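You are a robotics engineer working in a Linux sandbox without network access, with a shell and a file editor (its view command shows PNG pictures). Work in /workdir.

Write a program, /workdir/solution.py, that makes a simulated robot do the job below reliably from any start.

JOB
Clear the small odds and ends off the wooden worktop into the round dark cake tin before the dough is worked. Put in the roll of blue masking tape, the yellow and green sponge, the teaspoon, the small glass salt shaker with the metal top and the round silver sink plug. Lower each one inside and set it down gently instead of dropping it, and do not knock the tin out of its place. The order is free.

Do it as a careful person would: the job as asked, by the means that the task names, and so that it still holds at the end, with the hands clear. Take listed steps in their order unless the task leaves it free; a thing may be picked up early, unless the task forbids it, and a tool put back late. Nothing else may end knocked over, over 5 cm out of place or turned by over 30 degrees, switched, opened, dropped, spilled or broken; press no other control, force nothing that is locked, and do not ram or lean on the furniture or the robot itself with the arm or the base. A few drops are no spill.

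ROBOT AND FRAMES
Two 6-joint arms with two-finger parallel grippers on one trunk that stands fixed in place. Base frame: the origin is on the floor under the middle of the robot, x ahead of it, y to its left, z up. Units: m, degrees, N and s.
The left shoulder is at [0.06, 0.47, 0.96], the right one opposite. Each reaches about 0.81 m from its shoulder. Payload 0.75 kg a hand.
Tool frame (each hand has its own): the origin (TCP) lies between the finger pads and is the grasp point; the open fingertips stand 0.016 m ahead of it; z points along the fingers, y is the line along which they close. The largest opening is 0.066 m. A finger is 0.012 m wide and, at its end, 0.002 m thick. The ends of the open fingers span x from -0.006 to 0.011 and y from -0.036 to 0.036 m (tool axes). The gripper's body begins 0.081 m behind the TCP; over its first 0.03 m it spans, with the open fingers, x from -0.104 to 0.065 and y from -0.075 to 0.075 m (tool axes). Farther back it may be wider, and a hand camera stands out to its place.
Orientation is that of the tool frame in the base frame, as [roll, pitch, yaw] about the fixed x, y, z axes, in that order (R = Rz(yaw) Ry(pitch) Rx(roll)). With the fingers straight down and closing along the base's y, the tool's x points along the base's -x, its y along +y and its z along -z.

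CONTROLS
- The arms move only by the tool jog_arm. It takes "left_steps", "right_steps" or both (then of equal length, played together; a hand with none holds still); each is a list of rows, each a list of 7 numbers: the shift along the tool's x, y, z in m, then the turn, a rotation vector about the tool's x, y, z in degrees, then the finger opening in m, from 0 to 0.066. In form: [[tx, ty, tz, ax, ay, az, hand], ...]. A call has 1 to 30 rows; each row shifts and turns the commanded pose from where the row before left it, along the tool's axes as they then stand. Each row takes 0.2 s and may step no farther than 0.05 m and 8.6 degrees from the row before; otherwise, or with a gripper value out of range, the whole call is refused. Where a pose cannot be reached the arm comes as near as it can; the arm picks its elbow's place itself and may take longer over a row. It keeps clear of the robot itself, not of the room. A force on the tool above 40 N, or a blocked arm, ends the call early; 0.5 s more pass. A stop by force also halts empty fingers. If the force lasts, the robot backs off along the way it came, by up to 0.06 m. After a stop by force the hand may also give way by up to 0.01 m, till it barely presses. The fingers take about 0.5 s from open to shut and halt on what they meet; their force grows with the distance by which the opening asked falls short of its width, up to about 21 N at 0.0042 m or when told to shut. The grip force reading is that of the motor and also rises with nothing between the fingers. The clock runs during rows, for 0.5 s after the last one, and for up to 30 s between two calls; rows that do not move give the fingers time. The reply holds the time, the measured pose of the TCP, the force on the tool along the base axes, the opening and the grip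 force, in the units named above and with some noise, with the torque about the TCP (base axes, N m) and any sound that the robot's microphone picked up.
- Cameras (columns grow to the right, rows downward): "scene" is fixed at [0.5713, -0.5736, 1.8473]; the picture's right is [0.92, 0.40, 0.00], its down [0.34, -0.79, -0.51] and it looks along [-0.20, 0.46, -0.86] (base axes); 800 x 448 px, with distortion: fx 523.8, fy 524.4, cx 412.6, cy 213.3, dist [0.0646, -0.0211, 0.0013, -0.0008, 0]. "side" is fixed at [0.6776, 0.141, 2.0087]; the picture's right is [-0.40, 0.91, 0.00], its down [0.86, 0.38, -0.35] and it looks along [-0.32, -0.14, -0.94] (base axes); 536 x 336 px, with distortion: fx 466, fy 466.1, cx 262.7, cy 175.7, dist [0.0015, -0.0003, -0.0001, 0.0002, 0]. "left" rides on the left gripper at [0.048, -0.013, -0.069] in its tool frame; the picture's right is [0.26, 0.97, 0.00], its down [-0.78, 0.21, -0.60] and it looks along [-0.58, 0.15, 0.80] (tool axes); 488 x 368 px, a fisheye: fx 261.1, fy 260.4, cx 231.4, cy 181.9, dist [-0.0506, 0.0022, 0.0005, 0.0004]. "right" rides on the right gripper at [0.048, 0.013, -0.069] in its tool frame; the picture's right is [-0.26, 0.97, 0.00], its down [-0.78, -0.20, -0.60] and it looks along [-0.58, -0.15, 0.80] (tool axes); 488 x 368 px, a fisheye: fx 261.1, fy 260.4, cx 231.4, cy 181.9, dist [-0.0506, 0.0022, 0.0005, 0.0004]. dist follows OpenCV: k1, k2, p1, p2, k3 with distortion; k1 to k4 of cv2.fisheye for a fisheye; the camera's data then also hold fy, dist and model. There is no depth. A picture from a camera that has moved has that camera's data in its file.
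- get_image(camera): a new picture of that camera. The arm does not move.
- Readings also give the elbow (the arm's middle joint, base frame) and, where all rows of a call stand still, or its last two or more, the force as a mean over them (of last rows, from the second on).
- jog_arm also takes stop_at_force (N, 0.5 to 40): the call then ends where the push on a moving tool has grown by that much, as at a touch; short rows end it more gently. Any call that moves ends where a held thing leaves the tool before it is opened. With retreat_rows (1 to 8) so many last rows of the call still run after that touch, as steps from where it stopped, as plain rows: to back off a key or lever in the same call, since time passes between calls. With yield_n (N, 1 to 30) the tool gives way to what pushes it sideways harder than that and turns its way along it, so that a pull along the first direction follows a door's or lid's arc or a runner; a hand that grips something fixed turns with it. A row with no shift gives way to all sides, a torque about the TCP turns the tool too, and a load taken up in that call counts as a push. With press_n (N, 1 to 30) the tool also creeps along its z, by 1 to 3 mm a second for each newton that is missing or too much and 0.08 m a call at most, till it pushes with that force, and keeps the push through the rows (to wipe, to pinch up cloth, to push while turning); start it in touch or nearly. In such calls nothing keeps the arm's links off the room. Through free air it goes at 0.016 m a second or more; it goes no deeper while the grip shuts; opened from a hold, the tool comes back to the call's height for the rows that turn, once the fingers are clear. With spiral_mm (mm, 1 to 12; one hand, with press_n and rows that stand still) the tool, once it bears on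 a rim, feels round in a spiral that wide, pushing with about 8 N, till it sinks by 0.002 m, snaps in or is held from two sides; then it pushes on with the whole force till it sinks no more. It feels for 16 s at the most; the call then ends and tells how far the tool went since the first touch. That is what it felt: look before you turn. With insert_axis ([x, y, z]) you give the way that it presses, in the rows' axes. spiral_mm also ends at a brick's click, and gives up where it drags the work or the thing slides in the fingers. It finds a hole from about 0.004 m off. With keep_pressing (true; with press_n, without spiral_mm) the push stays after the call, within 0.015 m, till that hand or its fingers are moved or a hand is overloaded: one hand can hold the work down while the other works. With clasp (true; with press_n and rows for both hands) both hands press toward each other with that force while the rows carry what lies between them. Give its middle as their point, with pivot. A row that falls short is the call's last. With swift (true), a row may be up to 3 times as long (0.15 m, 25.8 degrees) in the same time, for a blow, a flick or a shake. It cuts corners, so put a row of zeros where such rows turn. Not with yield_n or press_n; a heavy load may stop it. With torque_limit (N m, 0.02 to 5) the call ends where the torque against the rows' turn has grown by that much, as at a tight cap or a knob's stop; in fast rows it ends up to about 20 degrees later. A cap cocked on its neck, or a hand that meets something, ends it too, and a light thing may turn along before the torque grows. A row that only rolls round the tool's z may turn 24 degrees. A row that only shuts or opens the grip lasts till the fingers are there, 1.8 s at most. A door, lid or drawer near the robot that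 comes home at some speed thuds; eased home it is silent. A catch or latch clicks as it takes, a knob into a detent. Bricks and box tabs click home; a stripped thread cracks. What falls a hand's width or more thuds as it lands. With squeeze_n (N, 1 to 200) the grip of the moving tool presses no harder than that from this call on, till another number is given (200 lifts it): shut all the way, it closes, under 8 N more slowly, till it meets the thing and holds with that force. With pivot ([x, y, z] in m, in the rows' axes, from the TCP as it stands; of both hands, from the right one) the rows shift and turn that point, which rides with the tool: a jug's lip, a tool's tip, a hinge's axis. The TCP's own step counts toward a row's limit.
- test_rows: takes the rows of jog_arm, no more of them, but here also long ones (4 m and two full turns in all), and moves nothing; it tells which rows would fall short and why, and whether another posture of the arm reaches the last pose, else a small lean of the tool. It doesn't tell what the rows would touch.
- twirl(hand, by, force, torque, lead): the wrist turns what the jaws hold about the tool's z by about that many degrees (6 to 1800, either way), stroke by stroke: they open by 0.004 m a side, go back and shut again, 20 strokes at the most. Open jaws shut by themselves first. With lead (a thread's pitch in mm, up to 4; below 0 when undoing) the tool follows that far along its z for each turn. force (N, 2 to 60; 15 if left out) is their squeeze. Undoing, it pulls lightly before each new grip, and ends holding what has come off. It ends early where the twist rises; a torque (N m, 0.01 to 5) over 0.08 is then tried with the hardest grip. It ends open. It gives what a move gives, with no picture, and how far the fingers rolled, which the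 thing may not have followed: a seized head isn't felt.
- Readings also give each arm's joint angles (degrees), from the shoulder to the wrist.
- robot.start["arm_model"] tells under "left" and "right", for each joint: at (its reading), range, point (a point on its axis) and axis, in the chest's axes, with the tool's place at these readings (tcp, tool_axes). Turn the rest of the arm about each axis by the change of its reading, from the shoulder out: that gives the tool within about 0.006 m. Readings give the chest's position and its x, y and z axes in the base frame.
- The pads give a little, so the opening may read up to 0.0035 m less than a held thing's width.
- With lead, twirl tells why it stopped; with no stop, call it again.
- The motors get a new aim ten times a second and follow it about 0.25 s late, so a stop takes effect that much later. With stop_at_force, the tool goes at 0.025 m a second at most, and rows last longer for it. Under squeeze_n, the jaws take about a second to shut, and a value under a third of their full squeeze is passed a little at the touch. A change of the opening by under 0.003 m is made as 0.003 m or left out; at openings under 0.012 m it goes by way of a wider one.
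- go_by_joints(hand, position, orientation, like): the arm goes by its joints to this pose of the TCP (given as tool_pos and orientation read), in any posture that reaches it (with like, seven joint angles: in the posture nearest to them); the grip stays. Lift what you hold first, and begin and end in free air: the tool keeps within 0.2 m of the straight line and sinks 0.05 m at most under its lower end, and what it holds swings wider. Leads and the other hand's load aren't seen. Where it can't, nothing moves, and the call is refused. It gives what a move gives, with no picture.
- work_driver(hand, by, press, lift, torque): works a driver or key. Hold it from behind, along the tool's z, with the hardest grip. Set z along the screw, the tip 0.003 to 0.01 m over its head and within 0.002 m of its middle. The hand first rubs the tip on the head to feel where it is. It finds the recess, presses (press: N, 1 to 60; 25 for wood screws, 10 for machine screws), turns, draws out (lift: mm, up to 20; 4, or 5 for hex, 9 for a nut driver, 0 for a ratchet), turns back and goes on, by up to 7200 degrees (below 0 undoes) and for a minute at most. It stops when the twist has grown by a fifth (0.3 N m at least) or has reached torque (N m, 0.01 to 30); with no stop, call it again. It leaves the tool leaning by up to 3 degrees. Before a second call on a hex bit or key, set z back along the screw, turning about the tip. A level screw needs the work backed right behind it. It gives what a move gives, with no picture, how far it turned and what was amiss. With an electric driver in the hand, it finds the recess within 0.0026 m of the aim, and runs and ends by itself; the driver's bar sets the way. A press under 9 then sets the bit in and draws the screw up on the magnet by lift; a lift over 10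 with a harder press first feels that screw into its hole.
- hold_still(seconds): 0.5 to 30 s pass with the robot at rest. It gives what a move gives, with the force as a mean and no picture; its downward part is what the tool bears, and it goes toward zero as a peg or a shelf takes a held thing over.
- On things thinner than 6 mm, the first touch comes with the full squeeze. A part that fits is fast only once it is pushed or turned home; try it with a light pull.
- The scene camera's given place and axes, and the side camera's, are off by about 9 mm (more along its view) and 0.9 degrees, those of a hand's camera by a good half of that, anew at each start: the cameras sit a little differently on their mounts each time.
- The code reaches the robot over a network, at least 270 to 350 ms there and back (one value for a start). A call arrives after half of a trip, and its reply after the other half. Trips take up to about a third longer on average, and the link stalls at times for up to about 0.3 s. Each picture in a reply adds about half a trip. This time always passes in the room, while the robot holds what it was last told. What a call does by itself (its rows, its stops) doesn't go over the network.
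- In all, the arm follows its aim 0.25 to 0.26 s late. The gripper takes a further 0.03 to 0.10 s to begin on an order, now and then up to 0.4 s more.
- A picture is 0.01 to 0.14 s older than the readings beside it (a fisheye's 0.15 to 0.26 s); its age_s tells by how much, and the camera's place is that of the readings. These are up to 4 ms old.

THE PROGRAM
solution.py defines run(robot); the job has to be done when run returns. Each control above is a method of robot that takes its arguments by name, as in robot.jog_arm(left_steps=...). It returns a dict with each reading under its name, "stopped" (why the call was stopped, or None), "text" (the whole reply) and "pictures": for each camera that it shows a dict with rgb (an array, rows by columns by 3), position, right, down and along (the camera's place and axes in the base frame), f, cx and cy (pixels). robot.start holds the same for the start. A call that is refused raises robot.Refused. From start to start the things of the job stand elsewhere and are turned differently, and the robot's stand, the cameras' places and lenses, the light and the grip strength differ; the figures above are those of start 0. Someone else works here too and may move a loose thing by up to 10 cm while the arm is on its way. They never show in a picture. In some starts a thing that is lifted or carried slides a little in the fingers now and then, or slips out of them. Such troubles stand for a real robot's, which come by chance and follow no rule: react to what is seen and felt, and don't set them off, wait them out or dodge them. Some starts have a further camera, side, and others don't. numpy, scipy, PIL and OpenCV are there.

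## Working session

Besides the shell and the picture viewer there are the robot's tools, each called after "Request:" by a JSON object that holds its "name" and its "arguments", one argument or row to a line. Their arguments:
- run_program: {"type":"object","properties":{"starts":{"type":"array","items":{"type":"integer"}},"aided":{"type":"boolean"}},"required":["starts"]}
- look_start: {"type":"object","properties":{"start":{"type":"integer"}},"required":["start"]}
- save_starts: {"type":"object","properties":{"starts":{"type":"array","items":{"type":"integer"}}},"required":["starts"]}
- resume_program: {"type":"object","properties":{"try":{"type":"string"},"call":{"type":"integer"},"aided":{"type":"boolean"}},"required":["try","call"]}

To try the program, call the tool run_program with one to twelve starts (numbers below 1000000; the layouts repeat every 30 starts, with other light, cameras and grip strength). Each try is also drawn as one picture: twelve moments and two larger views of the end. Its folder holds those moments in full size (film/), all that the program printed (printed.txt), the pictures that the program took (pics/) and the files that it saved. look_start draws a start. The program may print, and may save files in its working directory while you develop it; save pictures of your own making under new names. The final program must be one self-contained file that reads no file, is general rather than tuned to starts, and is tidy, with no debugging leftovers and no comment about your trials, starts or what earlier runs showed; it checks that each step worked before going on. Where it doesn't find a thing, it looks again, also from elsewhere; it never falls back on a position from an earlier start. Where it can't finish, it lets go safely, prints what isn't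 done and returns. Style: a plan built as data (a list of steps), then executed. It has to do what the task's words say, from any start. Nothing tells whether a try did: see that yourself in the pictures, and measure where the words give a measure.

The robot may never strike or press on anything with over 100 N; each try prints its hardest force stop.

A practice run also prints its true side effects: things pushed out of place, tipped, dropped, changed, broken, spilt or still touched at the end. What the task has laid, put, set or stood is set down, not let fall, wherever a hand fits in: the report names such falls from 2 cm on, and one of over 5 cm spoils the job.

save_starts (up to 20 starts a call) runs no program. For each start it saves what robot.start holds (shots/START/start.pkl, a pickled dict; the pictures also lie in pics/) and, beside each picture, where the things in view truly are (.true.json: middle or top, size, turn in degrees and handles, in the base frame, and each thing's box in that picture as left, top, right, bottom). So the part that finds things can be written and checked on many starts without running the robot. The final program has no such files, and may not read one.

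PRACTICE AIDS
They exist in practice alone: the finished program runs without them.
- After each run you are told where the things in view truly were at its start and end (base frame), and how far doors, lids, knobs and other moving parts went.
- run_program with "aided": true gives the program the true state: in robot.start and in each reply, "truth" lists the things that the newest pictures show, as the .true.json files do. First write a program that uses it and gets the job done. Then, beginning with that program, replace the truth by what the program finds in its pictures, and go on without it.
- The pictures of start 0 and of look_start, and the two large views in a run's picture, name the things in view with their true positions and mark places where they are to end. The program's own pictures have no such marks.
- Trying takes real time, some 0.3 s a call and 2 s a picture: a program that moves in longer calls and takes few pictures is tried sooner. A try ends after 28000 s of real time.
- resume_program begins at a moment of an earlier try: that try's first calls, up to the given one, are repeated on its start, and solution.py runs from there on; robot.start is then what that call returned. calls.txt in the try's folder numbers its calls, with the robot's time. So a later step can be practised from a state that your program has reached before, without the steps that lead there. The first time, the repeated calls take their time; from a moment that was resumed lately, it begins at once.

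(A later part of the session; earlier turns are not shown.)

View /workdir/v/a.png

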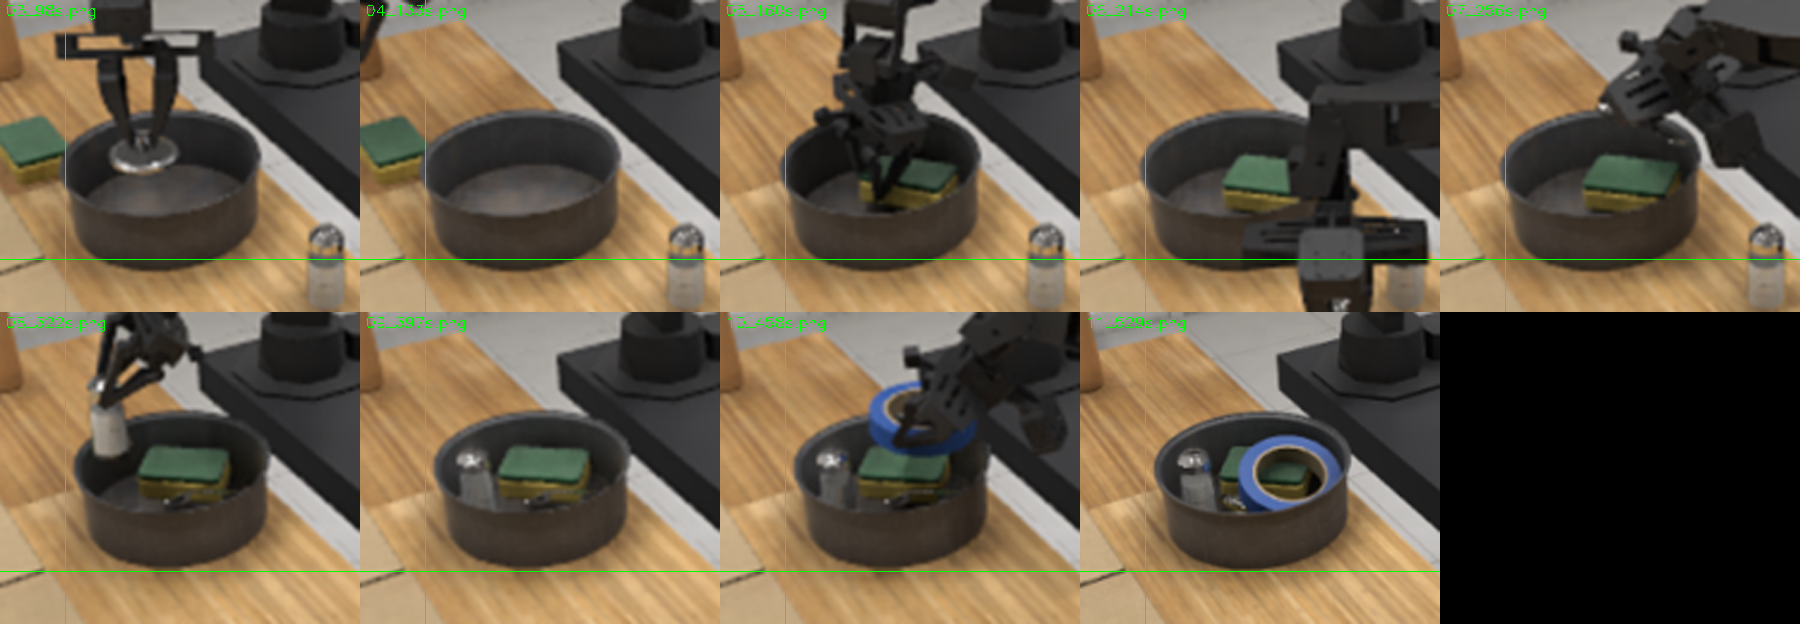

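```bash
cd /workdir; ls; ls src dev; cat src/build.sh; wc -l src/*.py
```

```text
dev
pics
runs
shots
solution.py
src
start0
v
dev:
base.py
data.py
det.pkl
ed.py
fallen_views.pkl
geo.py
held.pkl
kin.py
lay.py
lib.py
lib_old.py
logs.py
measures.pkl
mot.py
pl.py
plan.py
s1.py
s10.py
s11.py
s2.py
s3.py
s4.py
s5.py
s6.py
s7.py
s8.py
s9.py
shaker_views.pkl
shk.pkl
src_013
src_015
t1.py
t10.py
t11.py
t12.py
t13.py
t14.py
t15.py
t2.py
t3.py
t4.py
t5.py
t6.py
t7.py
t8.py
t9.py
triples.pkl
u1.py
u2.py
u3.py
u4.py
u5.py
u6.py
u7.py
u8.py
vis.py
w1.py
w2.py
w3.py
w4.py
w5.py
w6.py
w7.py
w8.py
y1.py
y2.py
y3.py
y4.py
y5.py
y6.py
y7.pkl
y7.py
y8.py

src:
a_shapes.py
b_arm.py
build.sh
c_vision.py
d_hand.py
e_plan.py
f_job.py
x1.py
z_debug.py
#!/bin/bash
cd /workdir/src
cat a_shapes.py b_arm.py c_vision.py d_hand.py e_plan.py f_job.py > ../dev/lib.py
if [ "$1" = final ]; then cp ../dev/lib.py ../solution.py; else cat ../dev/lib.py ${1:-z_debug.py} $2 > ../solution.py; fi
python -m py_compile ../solution.py; rm -rf ../__pycache__
  203 src/a_shapes.py
   73 src/b_arm.py
  215 src/c_vision.py
  181 src/d_hand.py
  248 src/e_plan.py
  359 src/f_job.py
   65 src/x1.py
   74 src/z_debug.py
 1418 total
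```

```bash
cd /workdir; cat src/a_shapes.py src/b_arm.py
```

```text
"""Clear the tape, sponge, teaspoon, salt shaker and plug off the worktop into the cake tin.

The things are found by fitting their outlines to the pictures. A plan then gives each one its
place in the tin: plug, sponge and shaker on the floor, spoon and tape on the sponge. Each step
picks one thing up under the eye of the hand camera and lowers it until it touches.

Lengths are in metres and angles in radians. A pose is [x, y, z, yaw] of the middle of a thing's foot.
"""

import copy
from contextlib import contextmanager
from dataclasses import dataclass

import cv2
import numpy as np
from scipy.spatial.transform import Rotation

TABLE = 0.90
TIN_FLOOR = 0.004
TIN_RIM = 0.075
UP = np.array([0.0, 0.0, 1.0])

TIN, MILL = "cake tin", "salt mill"
PLUG, SPONGE, SPOON, TAPE, SHAKER = "plug", "sponge", "teaspoon", "masking tape", "salt shaker"
ORDER = (PLUG, SPONGE, SPOON, SHAKER, TAPE)


class Setback(Exception):
    """A step did not go as planned."""


@contextmanager
def reported():
    """Print a setback and go on."""
    try:
        yield
    except Setback as setback:
        print(f"Setback: {setback}")


# ---------------------------------------------------------------- geometry

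def turn(axis, angle):
    """Rotation matrices about one coordinate axis."""
    angle = np.asarray(angle, float)
    i, j = (axis + 1) % 3, (axis + 2) % 3
    matrix = np.zeros(angle.shape + (3, 3))
    matrix[..., axis, axis] = 1
    matrix[..., i, i] = matrix[..., j, j] = np.cos(angle)
    matrix[..., j, i] = np.sin(angle)
    matrix[..., i, j] = -np.sin(angle)
    return matrix


def spin(vector):
    return Rotation.from_rotvec(vector).as_matrix()


def placed(points, pose):
    """Points of a thing, moved to one pose or to each of several."""
    return points @ turn(2, -pose[..., 3]) + pose[..., None, :3]


def apart(a, b):
    return float(np.hypot(a[0] - b[0], a[1] - b[1]))


def circle(radius, z, count=48):
    angle = (np.arange(count) + 0.5) * 2 * np.pi / count
    return np.c_[radius * np.cos(angle), radius * np.sin(angle), np.full(count, z)]


def rounded_box(half_x, half_y, radius, z):
    corners = circle(radius, z, 32)
    return corners + np.sign(corners) * [half_x - radius, half_y - radius, 0]


def mirrored(half):
    """A closed loop from one side of it, given in millimetres."""
    half = np.array(half) / 1000
    return np.vstack([half, half[-2:0:-1] * [1, -1, 1]])


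def patch(corner, first, second, step=0.011):
    """Points that cover the parallelogram spanned from a corner by its two neighbours."""
    corner = np.array(corner)
    a, b = (np.linspace(0, end - corner, int(np.linalg.norm(end - corner) / step) + 2) for end in (first, second))
    return (corner + a[:, None] + b).reshape(-1, 3)


def clearance(points, solids):
    """Least distance of a cloud from upright rings and cylinders: (x, y, middle radius, half width, top)."""
    least = np.ones(points.shape[:-2])
    for x, y, middle, half, top in solids:
        beside = np.abs(np.hypot(points[..., 0] - x, points[..., 1] - y) - middle) - half
        above = points[..., 2] - top
        distance = np.hypot(np.maximum(beside, 0), np.maximum(above, 0)) + np.minimum(np.maximum(beside, above), 0)
        least = np.minimum(least, distance.min(-1))
    return least


# ---------------------------------------------------------------- the things

@dataclass(frozen=True)
class Outline:
    """An edge of a colour: one loop, or the hull of several. With sign -1 the colour lies outside.

    The hull of the points in behind may cover a part of it.
    """
    colour: str
    loops: tuple
    sign: int = 1
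    behind: np.ndarray = None


@dataclass(frozen=True)
class Shape:
    """How a thing looks and what room it takes. It looks the same after each period of yaw; 0 is round.

    It may show other outlines from the side. To count as seen it needs a score in the search,
    a quality of fit, a share of its outline in sight, and in a survey the support of enough views.
    """
    outlines: tuple
    solids: tuple
    period: float = 0.0
    side_outlines: tuple = ()
    least_score: float = 0.12
    least_quality: float = 0.45
    least_share: float = 0.6
    least_support: float = 0.3

    def seen_from(self, offset):
        from_side = self.side_outlines and np.hypot(*offset[:2]) > 0.68 * offset[2]
        return self.side_outlines if from_side else self.outlines

    @property
    def height(self):
        return max(solid[4] for solid in self.solids)

    @property
    def skin(self):
        return np.vstack([circle(middle + half, z, 6 + int(300 * (middle + half))) + [x, y, 0]
                          for x, y, middle, half, top in self.solids for z in (0, top)])


@dataclass(frozen=True)
class Grip:
    """Where the pads take a thing (x, y, z, yaw and cant of the hand), how far from the fingertips, and how hard.

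    A thing that sags hangs lower by that share of the distance from the pads.
    """
    holds: tuple
    depth: float
    opening: float
    release: float
    widths: tuple
    squeeze: float = 200
    sag: float = 0.0


SPOON_EDGE = mirrored([(58, 0, 8.2), (54, 6.8, 8), (45, 11, 7.4), (33, 14, 6.7), (22, 11.5, 9), (15, 5.3, 10.5),
                       (10, 1.8, 11.2), (0, 1.3, 11.9), (-7, 1.6, 12.3), (-22, 2.3, 11), (-32, 2.7, 5.6),
                       (-52, 3.4, 2.3), (-74, 4.2, 0.8), (-80, 3.4, 0.6), (-82, 0, 0.5)])
SHAKER_DOME = Outline("metal", (circle(0.0157, 0.076), circle(0.0095, 0.083)))
SHAKER_COLLAR = np.vstack([circle(0.0175, 0.064), circle(0.0175, 0.076)])
SALT_TOP = Outline("metal", (circle(0.0156, 0.0485),), behind=SHAKER_COLLAR)
SALT_COLUMN = Outline("metal", (circle(0.0163, 0.002), circle(0.0153, 0.049)), behind=SHAKER_COLLAR)

SHAPES = {
    TIN: Shape((Outline("dark", (circle(0.099, 0), circle(0.104, TIN_RIM))),), ((0, 0, 0.101, 0.003, TIN_RIM),),
               least_score=0.04, least_quality=0.55, least_share=0.24),
    MILL: Shape((Outline("brown", (circle(0.026, 0.003), circle(0.0225, 0.07), circle(0.0205, 0.137))),
                 Outline("metal", (circle(0.0048, 0.175),))), ((0, 0, 0, 0.028, 0.18),),
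                least_score=0.27, least_quality=0.3, least_support=0.12),
    TAPE: Shape((Outline("blue", (circle(0.0555, 0), circle(0.0555, 0.025))),
                 Outline("blue", (circle(0.0415, 0.025),), -1)), ((0, 0, 0.047, 0.009, 0.025),)),
    SPONGE: Shape((Outline("green", tuple(rounded_box(0.0466, 0.0317, 0.008, z) for z in (0.024, 0.03))),),
                  (*((x, 0, 0, 0.032, 0.031) for x in (-0.015, 0.015)),
                   *((x, y, 0, 0.009, 0.031) for x in (-0.038, 0.038) for y in (-0.023, 0.023))), np.pi),
    PLUG: Shape((Outline("metal", (circle(0.0332, 0.005),)),), ((0, 0, 0, 0.034, 0.008), (0, 0, 0, 0.009, 0.027))),
    SHAKER: Shape((SHAKER_DOME, SALT_TOP), ((0, 0, 0, 0.021, 0.088),), side_outlines=(SHAKER_DOME, SALT_COLUMN),
                  least_score=0.1, least_quality=0.36),
    SPOON: Shape((Outline("metal", (SPOON_EDGE,)),),
                 ((0.043, 0, 0, 0.015, 0.009), (0.028, 0, 0, 0.015, 0.011), (-0.005, 0, 0, 0.005, 0.014),
                  (-0.03, 0, 0, 0.005, 0.008), (-0.055, 0, 0, 0.005, 0.004), (-0.077, 0, 0, 0.005, 0.003)),
                 2 * np.pi),
}

GRIPS = {
    PLUG: Grip(((0, 0, 0.021, 0, 0),), 0.006, 0.04, 0.032, (0.008, 0.024)),
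    # The sponge is as wide as the open hand, so it is taken across a corner.
    SPONGE: Grip(tuple((0.033, side * 0.019, 0.02, side * np.pi / 4 + yaw, 0)
                       for side in (-1, 1) for yaw in (0, np.pi)),
                 0.01, 0.066, 0.062, (0.012, 0.052), squeeze=6, sag=0.3),
    # A canted hand reaches a spoon that lies close along the tin's wall.
    SPOON: Grip(tuple((-0.012, 0, 0.0105, yaw, cant) for yaw in (0, np.pi) for cant in (0, -0.33, 0.33)),
                0.007, 0.026, 0.018, (0.0005, 0.01)),
    # The fingers let go wider than the diagonal of the roll's wall, so that it cannot wedge between them.
    TAPE: Grip(((0, 0.047, 0.016, 0, 0), (0, -0.047, 0.016, 0, 0)), 0.007, 0.04, 0.039, (0.011, 0.024)),
    SHAKER: Grip(((0, 0, 0.069, 0, 0),), 0.012, 0.056, 0.048, (0.025, 0.044)),
}


# ---------------------------------------------------------------- arm and gripper

SHOULDERS = {"left": np.array([0.06, 0.47, 0.96]), "right": np.array([0.06, -0.47, 0.96])}
UPPER_ARM, FOREARM, WRIST = 0.3059, 0.3, 0.1997
LEAST_BEND, STRETCHED_BEND, MOST_PITCH = np.radians([31, 50, 122])
WIDE_OPEN = 0.066
EMPTY_WIDTH = 0.002
FINGERTIP = np.array([0.003, 0, 0.016])

HAND_BODY = np.vstack([
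    patch((-0.022, -0.075, -0.078), (0.026, -0.075, -0.078), (-0.022, 0.075, -0.078)),
    patch((-0.022, -0.075, -0.11), (0.026, -0.075, -0.11), (-0.022, 0.075, -0.11), 0.03),
    patch((-0.04, -0.04, -0.085), (0.04, -0.04, -0.085), (-0.04, 0.04, -0.085), 0.02),
    patch((0.04, -0.028, -0.07), (0.065, -0.028, -0.081), (0.04, 0.028, -0.07)),
    patch((-0.04, -0.025, -0.1), (-0.095, -0.025, -0.092), (-0.04, 0.025, -0.1)),
    patch((-0.105, -0.025, -0.1), (-0.115, -0.025, -0.14), (-0.105, 0.025, -0.1), 0.02),
    *(circle(0.045, z, 10) for z in (-0.12, -0.16, -0.2, -0.24))])


def finger_points(opening):
    return FINGERTIP + np.array([[x * (0.005 + 0.25 * back), side * (opening / 2 + y * (0.002 + 0.33 * back)), -back]
                                 for side in (-1, 1) for back in np.linspace(0, 0.08, 9)
                                 for x, y in ((-1, 0), (1, 0), (-1, 1), (0, 1), (1, 1))])


def hand_points(opening):
    return np.vstack([finger_points(opening), HAND_BODY])


def attitude(yaw=0.0, lean=0.0, cant=0.0):
    """Fingers down, leaning toward the yaw about the line along which they close, then canted sideways."""
    return turn(2, yaw) @ turn(0, cant) @ turn(1, np.pi - lean)


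def joints_for(side, position, rotation, limited=False):
    """Swing, lift, elbow bend, forearm roll, wrist pitch and wrist roll for a tool pose.

    If limited, the elbow and the wrist stay off their ends, and the pose is met as nearly as that allows.
    """
    wrist = position - WRIST * rotation[..., 2] - SHOULDERS[side]
    distance = np.linalg.norm(wrist, axis=-1)
    swing = np.arctan2(wrist[..., 1], wrist[..., 0])
    cosine = (distance ** 2 - UPPER_ARM ** 2 - FOREARM ** 2) / (2 * UPPER_ARM * FOREARM)
    bend = np.maximum(np.arccos(np.clip(cosine, -1, 1)), LEAST_BEND if limited else 0)
    lift = np.arcsin(wrist[..., 2] / distance) + np.arctan2(FOREARM * np.sin(bend), UPPER_ARM + FOREARM * np.cos(bend))
    rest = turn(1, lift - bend) @ turn(2, -swing) @ rotation @ turn(1, -np.pi / 2)
    pitch = np.minimum(np.arccos(np.clip(rest[..., 0, 0], -1, 1)), MOST_PITCH if limited else np.pi)
    return np.stack([swing, lift, bend, np.arctan2(rest[..., 1, 0], -rest[..., 2, 0]),
                     pitch, np.arctan2(rest[..., 0, 1], rest[..., 0, 2])], -1)


def tool_at(side, joints):
    swing, lift, bend, roll, pitch, twist = np.moveaxis(joints, -1, 0)
    upper = turn(2, swing) @ turn(1, -lift)
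    fore = upper @ turn(1, bend)
    tool = fore @ turn(0, roll) @ turn(1, pitch) @ turn(0, twist) @ turn(1, np.pi / 2)
    return SHOULDERS[side] + UPPER_ARM * upper[..., 0] + FOREARM * fore[..., 0] + WRIST * tool[..., 2], tool


def joint_room(joints):
    """How far a posture stays inside the range in which the arm moves freely, counted like a clearance."""
    _, _, bend, roll, pitch, twist = np.moveaxis(np.degrees(joints), -1, 0)
    wrist = np.min([125 - np.abs(roll), pitch - 10, 123 - pitch, 172 - np.abs(twist)], axis=0)
    return np.minimum(0.0014 * (bend - 27), 0.0025 * wrist)


def joint_play(joints):
    """How far each joint sags from its command, and how far friction lets it trail."""
    level = np.cos(joints[1] - joints[2])
    load = 0.55 * np.cos(joints[1]) + 0.45 * level
    return np.radians([[0, 1.8 * load, -0.45 * level, 0, 0, 0], [0.17, 0.3 + 1.15 * load, 0.42, 0.15, 0.22, 0.18]])
```

```bash
cd /workdir; cat src/c_vision.py
```

```text
# ---------------------------------------------------------------- vision

WORKSPACE = ((0.12, 0.72), (-0.72, 0.72))
MAP_STEP = 0.002
WIDE_REACHES = (24, 16, 12, 8, 5, 3, 3)
FINGERS = Shape(tuple(
    Outline("finger", tuple(np.array([[x, side * (WIDE_OPEN / 2 + y), z] for x in span for y in (0, thickness)])
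                            for span, thickness, z in (((-0.002, 0.0078), 0.0012, 0.0165),
                                                       ((-0.008, 0.0159), 0.0102, -0.0155))))
    for side in (-1, 1)), ())


class View:
    """A picture with its camera. The camera may truly be tilted a little about the pivot."""

    def __init__(self, picture, origin=None, axes=None, pivot=None, side=None):
        self.picture, self.side = picture, side
        self.origin = np.array(picture["position"]) if origin is None else origin
        self.axes = np.array([picture[key] for key in ("right", "down", "along")]) if axes is None else axes
        self.pivot = self.origin if pivot is None else pivot
        rows, columns = np.indices(picture["rgb"].shape[:2])
        lens = 1.03 * picture["f"] if picture["model"] == "fisheye" else np.inf
        self.hidden = (np.hypot(columns - picture["cx"], rows - picture["cy"]) > lens).astype(np.uint8)
        self.maps = {}

    def project(self, points, tilt=(0, 0, 0)):
        picture, k = self.picture, self.picture["dist"]
        x, y, z = np.moveaxis(((points - self.pivot) @ spin(tilt) + self.pivot - self.origin) @ self.axes.T, -1, 0)
        if picture["model"] == "fisheye":
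            radius = np.hypot(x, y) + 1e-9
            angle = np.arctan2(radius, z)
            scale = angle * np.polyval([*k[::-1], 1], angle ** 2) / radius
            x, y = x * scale, y * scale
        else:
            x, y = x / z, y / z
            square = x * x + y * y
            scale = np.polyval([k[4], k[1], k[0], 1], square) + 2 * (k[2] * y + k[3] * x)
            x, y = x * scale + k[3] * square, y * scale + k[2] * square
        return np.stack([x * picture["f"] + picture["cx"], y * picture["fy"] + picture["cy"]], -1)

    def without(self, points, tilt=(0, 0, 0)):
        """The same view, less what a convex body covers."""
        view = copy.copy(self)
        hull = cv2.convexHull(np.round(self.project(points, tilt)).astype(np.int32))
        view.hidden = cv2.polylines(cv2.fillConvexPoly(self.hidden.copy(), hull, 1), [hull], True, 1, 4)
        view.maps = {}
        return view

    def evidence(self, colour):
        """How much each pixel has a colour, from 0 to 1, judged against the wood; NaN where hidden."""
        if colour not in self.maps:
            red, green, blue = cv2.split(cv2.GaussianBlur(self.picture["rgb"].astype(np.float32), (0, 0), 0.7))
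            warmth = (red - blue) / (red + blue + 20)
            wood = (warmth > 0.15) & (red > 80)
            wood_warmth, wood_red = (np.median(warmth[wood]), np.median(red[wood])) if wood.any() else (0.3, 170)
            other = np.maximum(red, blue)
            value = {
                "blue": lambda: (-warmth - 0.05) / 0.2,
                "green": lambda: (green - other) / (green + other + 20) / 0.12,
                "metal": lambda: (wood_warmth - warmth - 0.05) / 0.2,
                "dark": lambda: np.log(0.8 * wood_red / (red + 5)) / 0.8,
                "brown": lambda: np.minimum((warmth - wood_warmth + 0.35 * np.log(wood_red / (red + 5))) / 0.2,
                                            (warmth - wood_warmth + 0.1) / 0.1),
                "finger": lambda: 1.2 - red / 150,
            }[colour]()
            self.maps[colour] = np.where(self.hidden, np.nan, np.clip(value, 0, 1)).astype(np.float32)
        return self.maps[colour]

    def sample(self, colour, pixels):
        return cv2.remap(self.evidence(colour), pixels.astype(np.float32), None, cv2.INTER_LINEAR, borderValue=np.nan)


@dataclass
class Sighting:
    """A fitted pose with the camera's tilt, and the shares met of the outline in sight and of the whole outline."""
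    pose: np.ndarray
    tilt: np.ndarray
    quality: float
    share: float


def pixels_of(view, points, state):
    return view.project(placed(points, state), state[4:])


def trace(view, outline, state, count=64):
    """Evenly spread points of an outline as the camera sees it, with outward normals in the picture."""
    points = np.vstack(outline.loops)
    pixels = pixels_of(view, points, state)
    if len(outline.loops) == 1:
        order = np.arange(len(points))[::-1]
    else:
        order = cv2.convexHull(pixels.astype(np.float32), returnPoints=False)[:, 0]
    order = np.r_[order, order[0]]
    run = np.r_[0, np.cumsum(np.linalg.norm(np.diff(pixels[order], axis=0), axis=1))]
    along = (np.arange(count) + 0.5) / count * run[-1] + np.array([[-1], [0], [1]])
    before, middle, after = np.stack([np.interp(along % run[-1], run, axis) for axis in points[order].T], -1)
    tangent = pixels_of(view, after, state) - pixels_of(view, before, state)
    return middle, tangent[:, ::-1] * [1, -1] / (np.linalg.norm(tangent, axis=1, keepdims=True) + 1e-9)


def match_edges(view, outline, state, reach):
    """Look for the colour's edge across the outline, up to so many pixels to either side."""
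    points, normals = trace(view, outline, state)
    pixels = pixels_of(view, points, state)
    offsets = np.arange(-reach - 2, reach + 2.1, 0.5)
    profile = outline.sign * view.sample(outline.colour, pixels[:, None] + offsets[:, None] * normals[:, None])
    drop = np.lib.stride_tricks.sliding_window_view(profile, 9, axis=1) @ np.array([1, 1, 1, 1, 0, -1, -1, -1, -1]) / 4
    offsets = offsets[4:-4]
    seen = np.isfinite(drop[:, len(offsets) // 2])
    if outline.colour == "dark":
        # Against a dark background there is no edge to be seen.
        seen &= profile[:, profile.shape[1] // 2 + 6] < 0.6
    drop = np.nan_to_num(drop)
    best = np.argmax(drop * (1 - 0.3 * (offsets / reach) ** 2), axis=1)[:, None]
    peak = np.take_along_axis(drop, best, 1)
    weight = np.maximum(drop - 0.6 * peak, 0) * (np.abs(offsets - offsets[best]) <= 2) + 1e-9 * (offsets == 0)
    edge = (pixels * normals).sum(1) + weight @ offsets / weight.sum(1)
    shown = np.ones(len(points), bool)
    if outline.behind is not None:
        cover = cv2.convexHull(pixels_of(view, outline.behind, state).astype(np.float32))
        shown &= [cv2.pointPolygonTest(cover, pixel, False) < 0 for pixel in pixels.tolist()]
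    return view, points, normals, edge, np.clip((peak[:, 0] - 0.15) / 0.3, 0, 1) * shown, seen & shown, shown


def fit(views, shape, prior, spread, reaches, start=None):
    """Fit a pose and the camera's tilt (seven numbers) to the edges in the views."""
    state = np.array(prior if start is None else start, float)
    stiffness = np.maximum(spread, 1e-6) ** -2.0
    for reach in reaches:
        matches = [match_edges(view, outline, state, reach)
                   for view in views for outline in shape.seen_from(view.origin - prior[:3])]
        misses = [np.concatenate([(pixels_of(view, points, state + nudge) * normals).sum(1) - edge
                                  for view, points, normals, edge, *_ in matches])
                  for nudge in 1e-4 * np.eye(8, 7, -1)]
        miss, slope = misses[0], (np.array(misses[1:]) - misses[0]).T / 1e-4
        strength, seen, shown = (np.concatenate([match[i] for match in matches]) for i in (4, 5, 6))
        step = np.zeros(7)
        for scale in (reach, reach / 2, reach / 3, reach / 3):
            weight = 2 * strength / reach ** 2 / (1 + ((miss + slope @ step) / scale) ** 2) ** 2
            step = np.linalg.solve(slope.T * weight @ slope + np.diag(stiffness),
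                                   stiffness * (prior - state) - slope.T @ (weight * miss))
        state += step
    met, seen, shown = (counts.reshape(len(views), -1).sum(1)
                        for counts in (strength * (np.abs(miss + slope @ step) < 1.5), seen, shown))
    quality = (met / np.maximum(seen, shape.least_share * shown)).min()
    return Sighting(state[:4], state[4:], float(quality), float(met.sum() / shown.sum()))


def contrast_map(view, outline, points, tilt):
    """How a colour stands out from its surroundings on a plane. Broad patches of it are background."""
    pixels = view.project(points, tilt)
    value = view.sample(outline.colour, pixels)
    seen, value = np.isfinite(value), np.nan_to_num(value)
    if outline.colour == "metal":
        width = int((np.ptp(outline.loops[0][:, 1]) + 0.02) / MAP_STEP) | 1
        broad = cv2.morphologyEx(((value > 0.25) | ~seen).astype(np.uint8), cv2.MORPH_OPEN,
                                 cv2.getStructuringElement(cv2.MORPH_ELLIPSE, (width, width)))
        coloured = (view.sample("blue", pixels) > 0.6) | (view.sample("green", pixels) > 0.6)
        seen &= cv2.dilate(broad | cv2.medianBlur(coloured.astype(np.uint8), 3), np.ones((5, 5))) == 0
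    seen = seen.astype(np.float32)
    surround = cv2.GaussianBlur(value * seen, (0, 0), 5) / (cv2.GaussianBlur(seen, (0, 0), 5) + 1e-6)
    return outline.sign * (value - surround) * seen


def search(view, shape, region, level, tilt, count=3):
    """The best places for a shape that stands at a level, by correlation on maps of its loops' planes."""
    xs, ys = (np.arange(low - 0.1, high + 0.1, MAP_STEP) for low, high in region)
    grid = np.stack([*np.meshgrid(xs, ys, indexing="ij"), np.zeros((len(xs), len(ys)))], -1)
    layers = [(loop, contrast_map(view, outline, grid + (level + loop[:, 2].mean()) * UP, tilt))
              for outline in shape.outlines for loop in outline.loops]
    yaws = np.arange(0, shape.period or 0.1, np.radians(7.5))
    scores = np.zeros((len(yaws), len(xs), len(ys)), np.float32)
    for score, yaw in zip(scores, yaws):
        for loop, contrast in layers:
            corners = (loop @ turn(2, -yaw))[:, 1::-1] / MAP_STEP
            half = int(np.abs(corners).max()) + 12
            polygon = np.round(4 * (corners + half) + 1.5).astype(np.int32)
            fine = cv2.fillPoly(np.zeros((8 * half + 4,) * 2, np.float32), [polygon], 1)
            mask = cv2.resize(fine, None, fx=0.25, fy=0.25, interpolation=cv2.INTER_AREA)
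            ideal = (mask * (mask - cv2.GaussianBlur(mask, (0, 0), 5))).sum()
            score += cv2.filter2D(contrast, -1, mask / ideal / len(layers), borderType=cv2.BORDER_CONSTANT)
    best, turned = scores.max(0), scores.argmax(0)
    margin = round(0.1 / MAP_STEP)
    within = np.pad(np.ones(np.subtract(best.shape, 2 * margin), bool), margin)
    peaks = within & (best == cv2.dilate(best, np.ones((15, 15))))
    ranked = sorted(zip(*np.nonzero(peaks)), key=lambda cell: -best[cell])[:count]
    return [(float(best[i, j]), np.array([xs[i], ys[j], level, yaws[turned[i, j]]])) for i, j in ranked]


def find(view, name, region, tilt, doubt, level=TABLE, guess=None):
    """The best sighting of a thing within a region, or None. Doubt is how unsure the camera's tilt is."""
    shape = SHAPES[name]
    spread = np.array([0.01, 0.01, 0.004, 0.15 * bool(shape.period), doubt, doubt, doubt / 2])
    sightings = [fit([view], shape, np.r_[pose, tilt], spread, (9, 6, 4, 3, 3))
                 for score, pose in search(view, shape, region, level, tilt) if score > shape.least_score]
    if guess is not None:
        sightings.append(fit([view], shape, np.r_[guess, tilt], spread, WIDE_REACHES))
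    return max((s for s in sightings if s.quality > shape.least_quality), key=lambda s: s.share, default=None)


def around(pose, distance):
    return [(middle - distance, middle + distance) for middle in pose[:2]]


def calibrate(picture, origin, axes):
    """The hand camera's true place and axes in the tool frame, from the outline of the open fingers."""
    view = View(picture, origin, axes)
    spread = np.array([0.005, 0.005, 0.006, 0, 0.01, 0.01, 0.01])
    found = max((fit([view], FINGERS, np.zeros(7), spread, (16, 12, 8, 5, 3, 3, 3), [x, y, z, 0, 0, 0, 0])
                 for x in (-0.005, 0.005) for y in (-0.004, 0.004) for z in (-0.006, 0.006)),
                key=lambda sighting: sighting.quality)
    return origin - found.pose[:3], axes @ spin(found.tilt).T, found.quality
```

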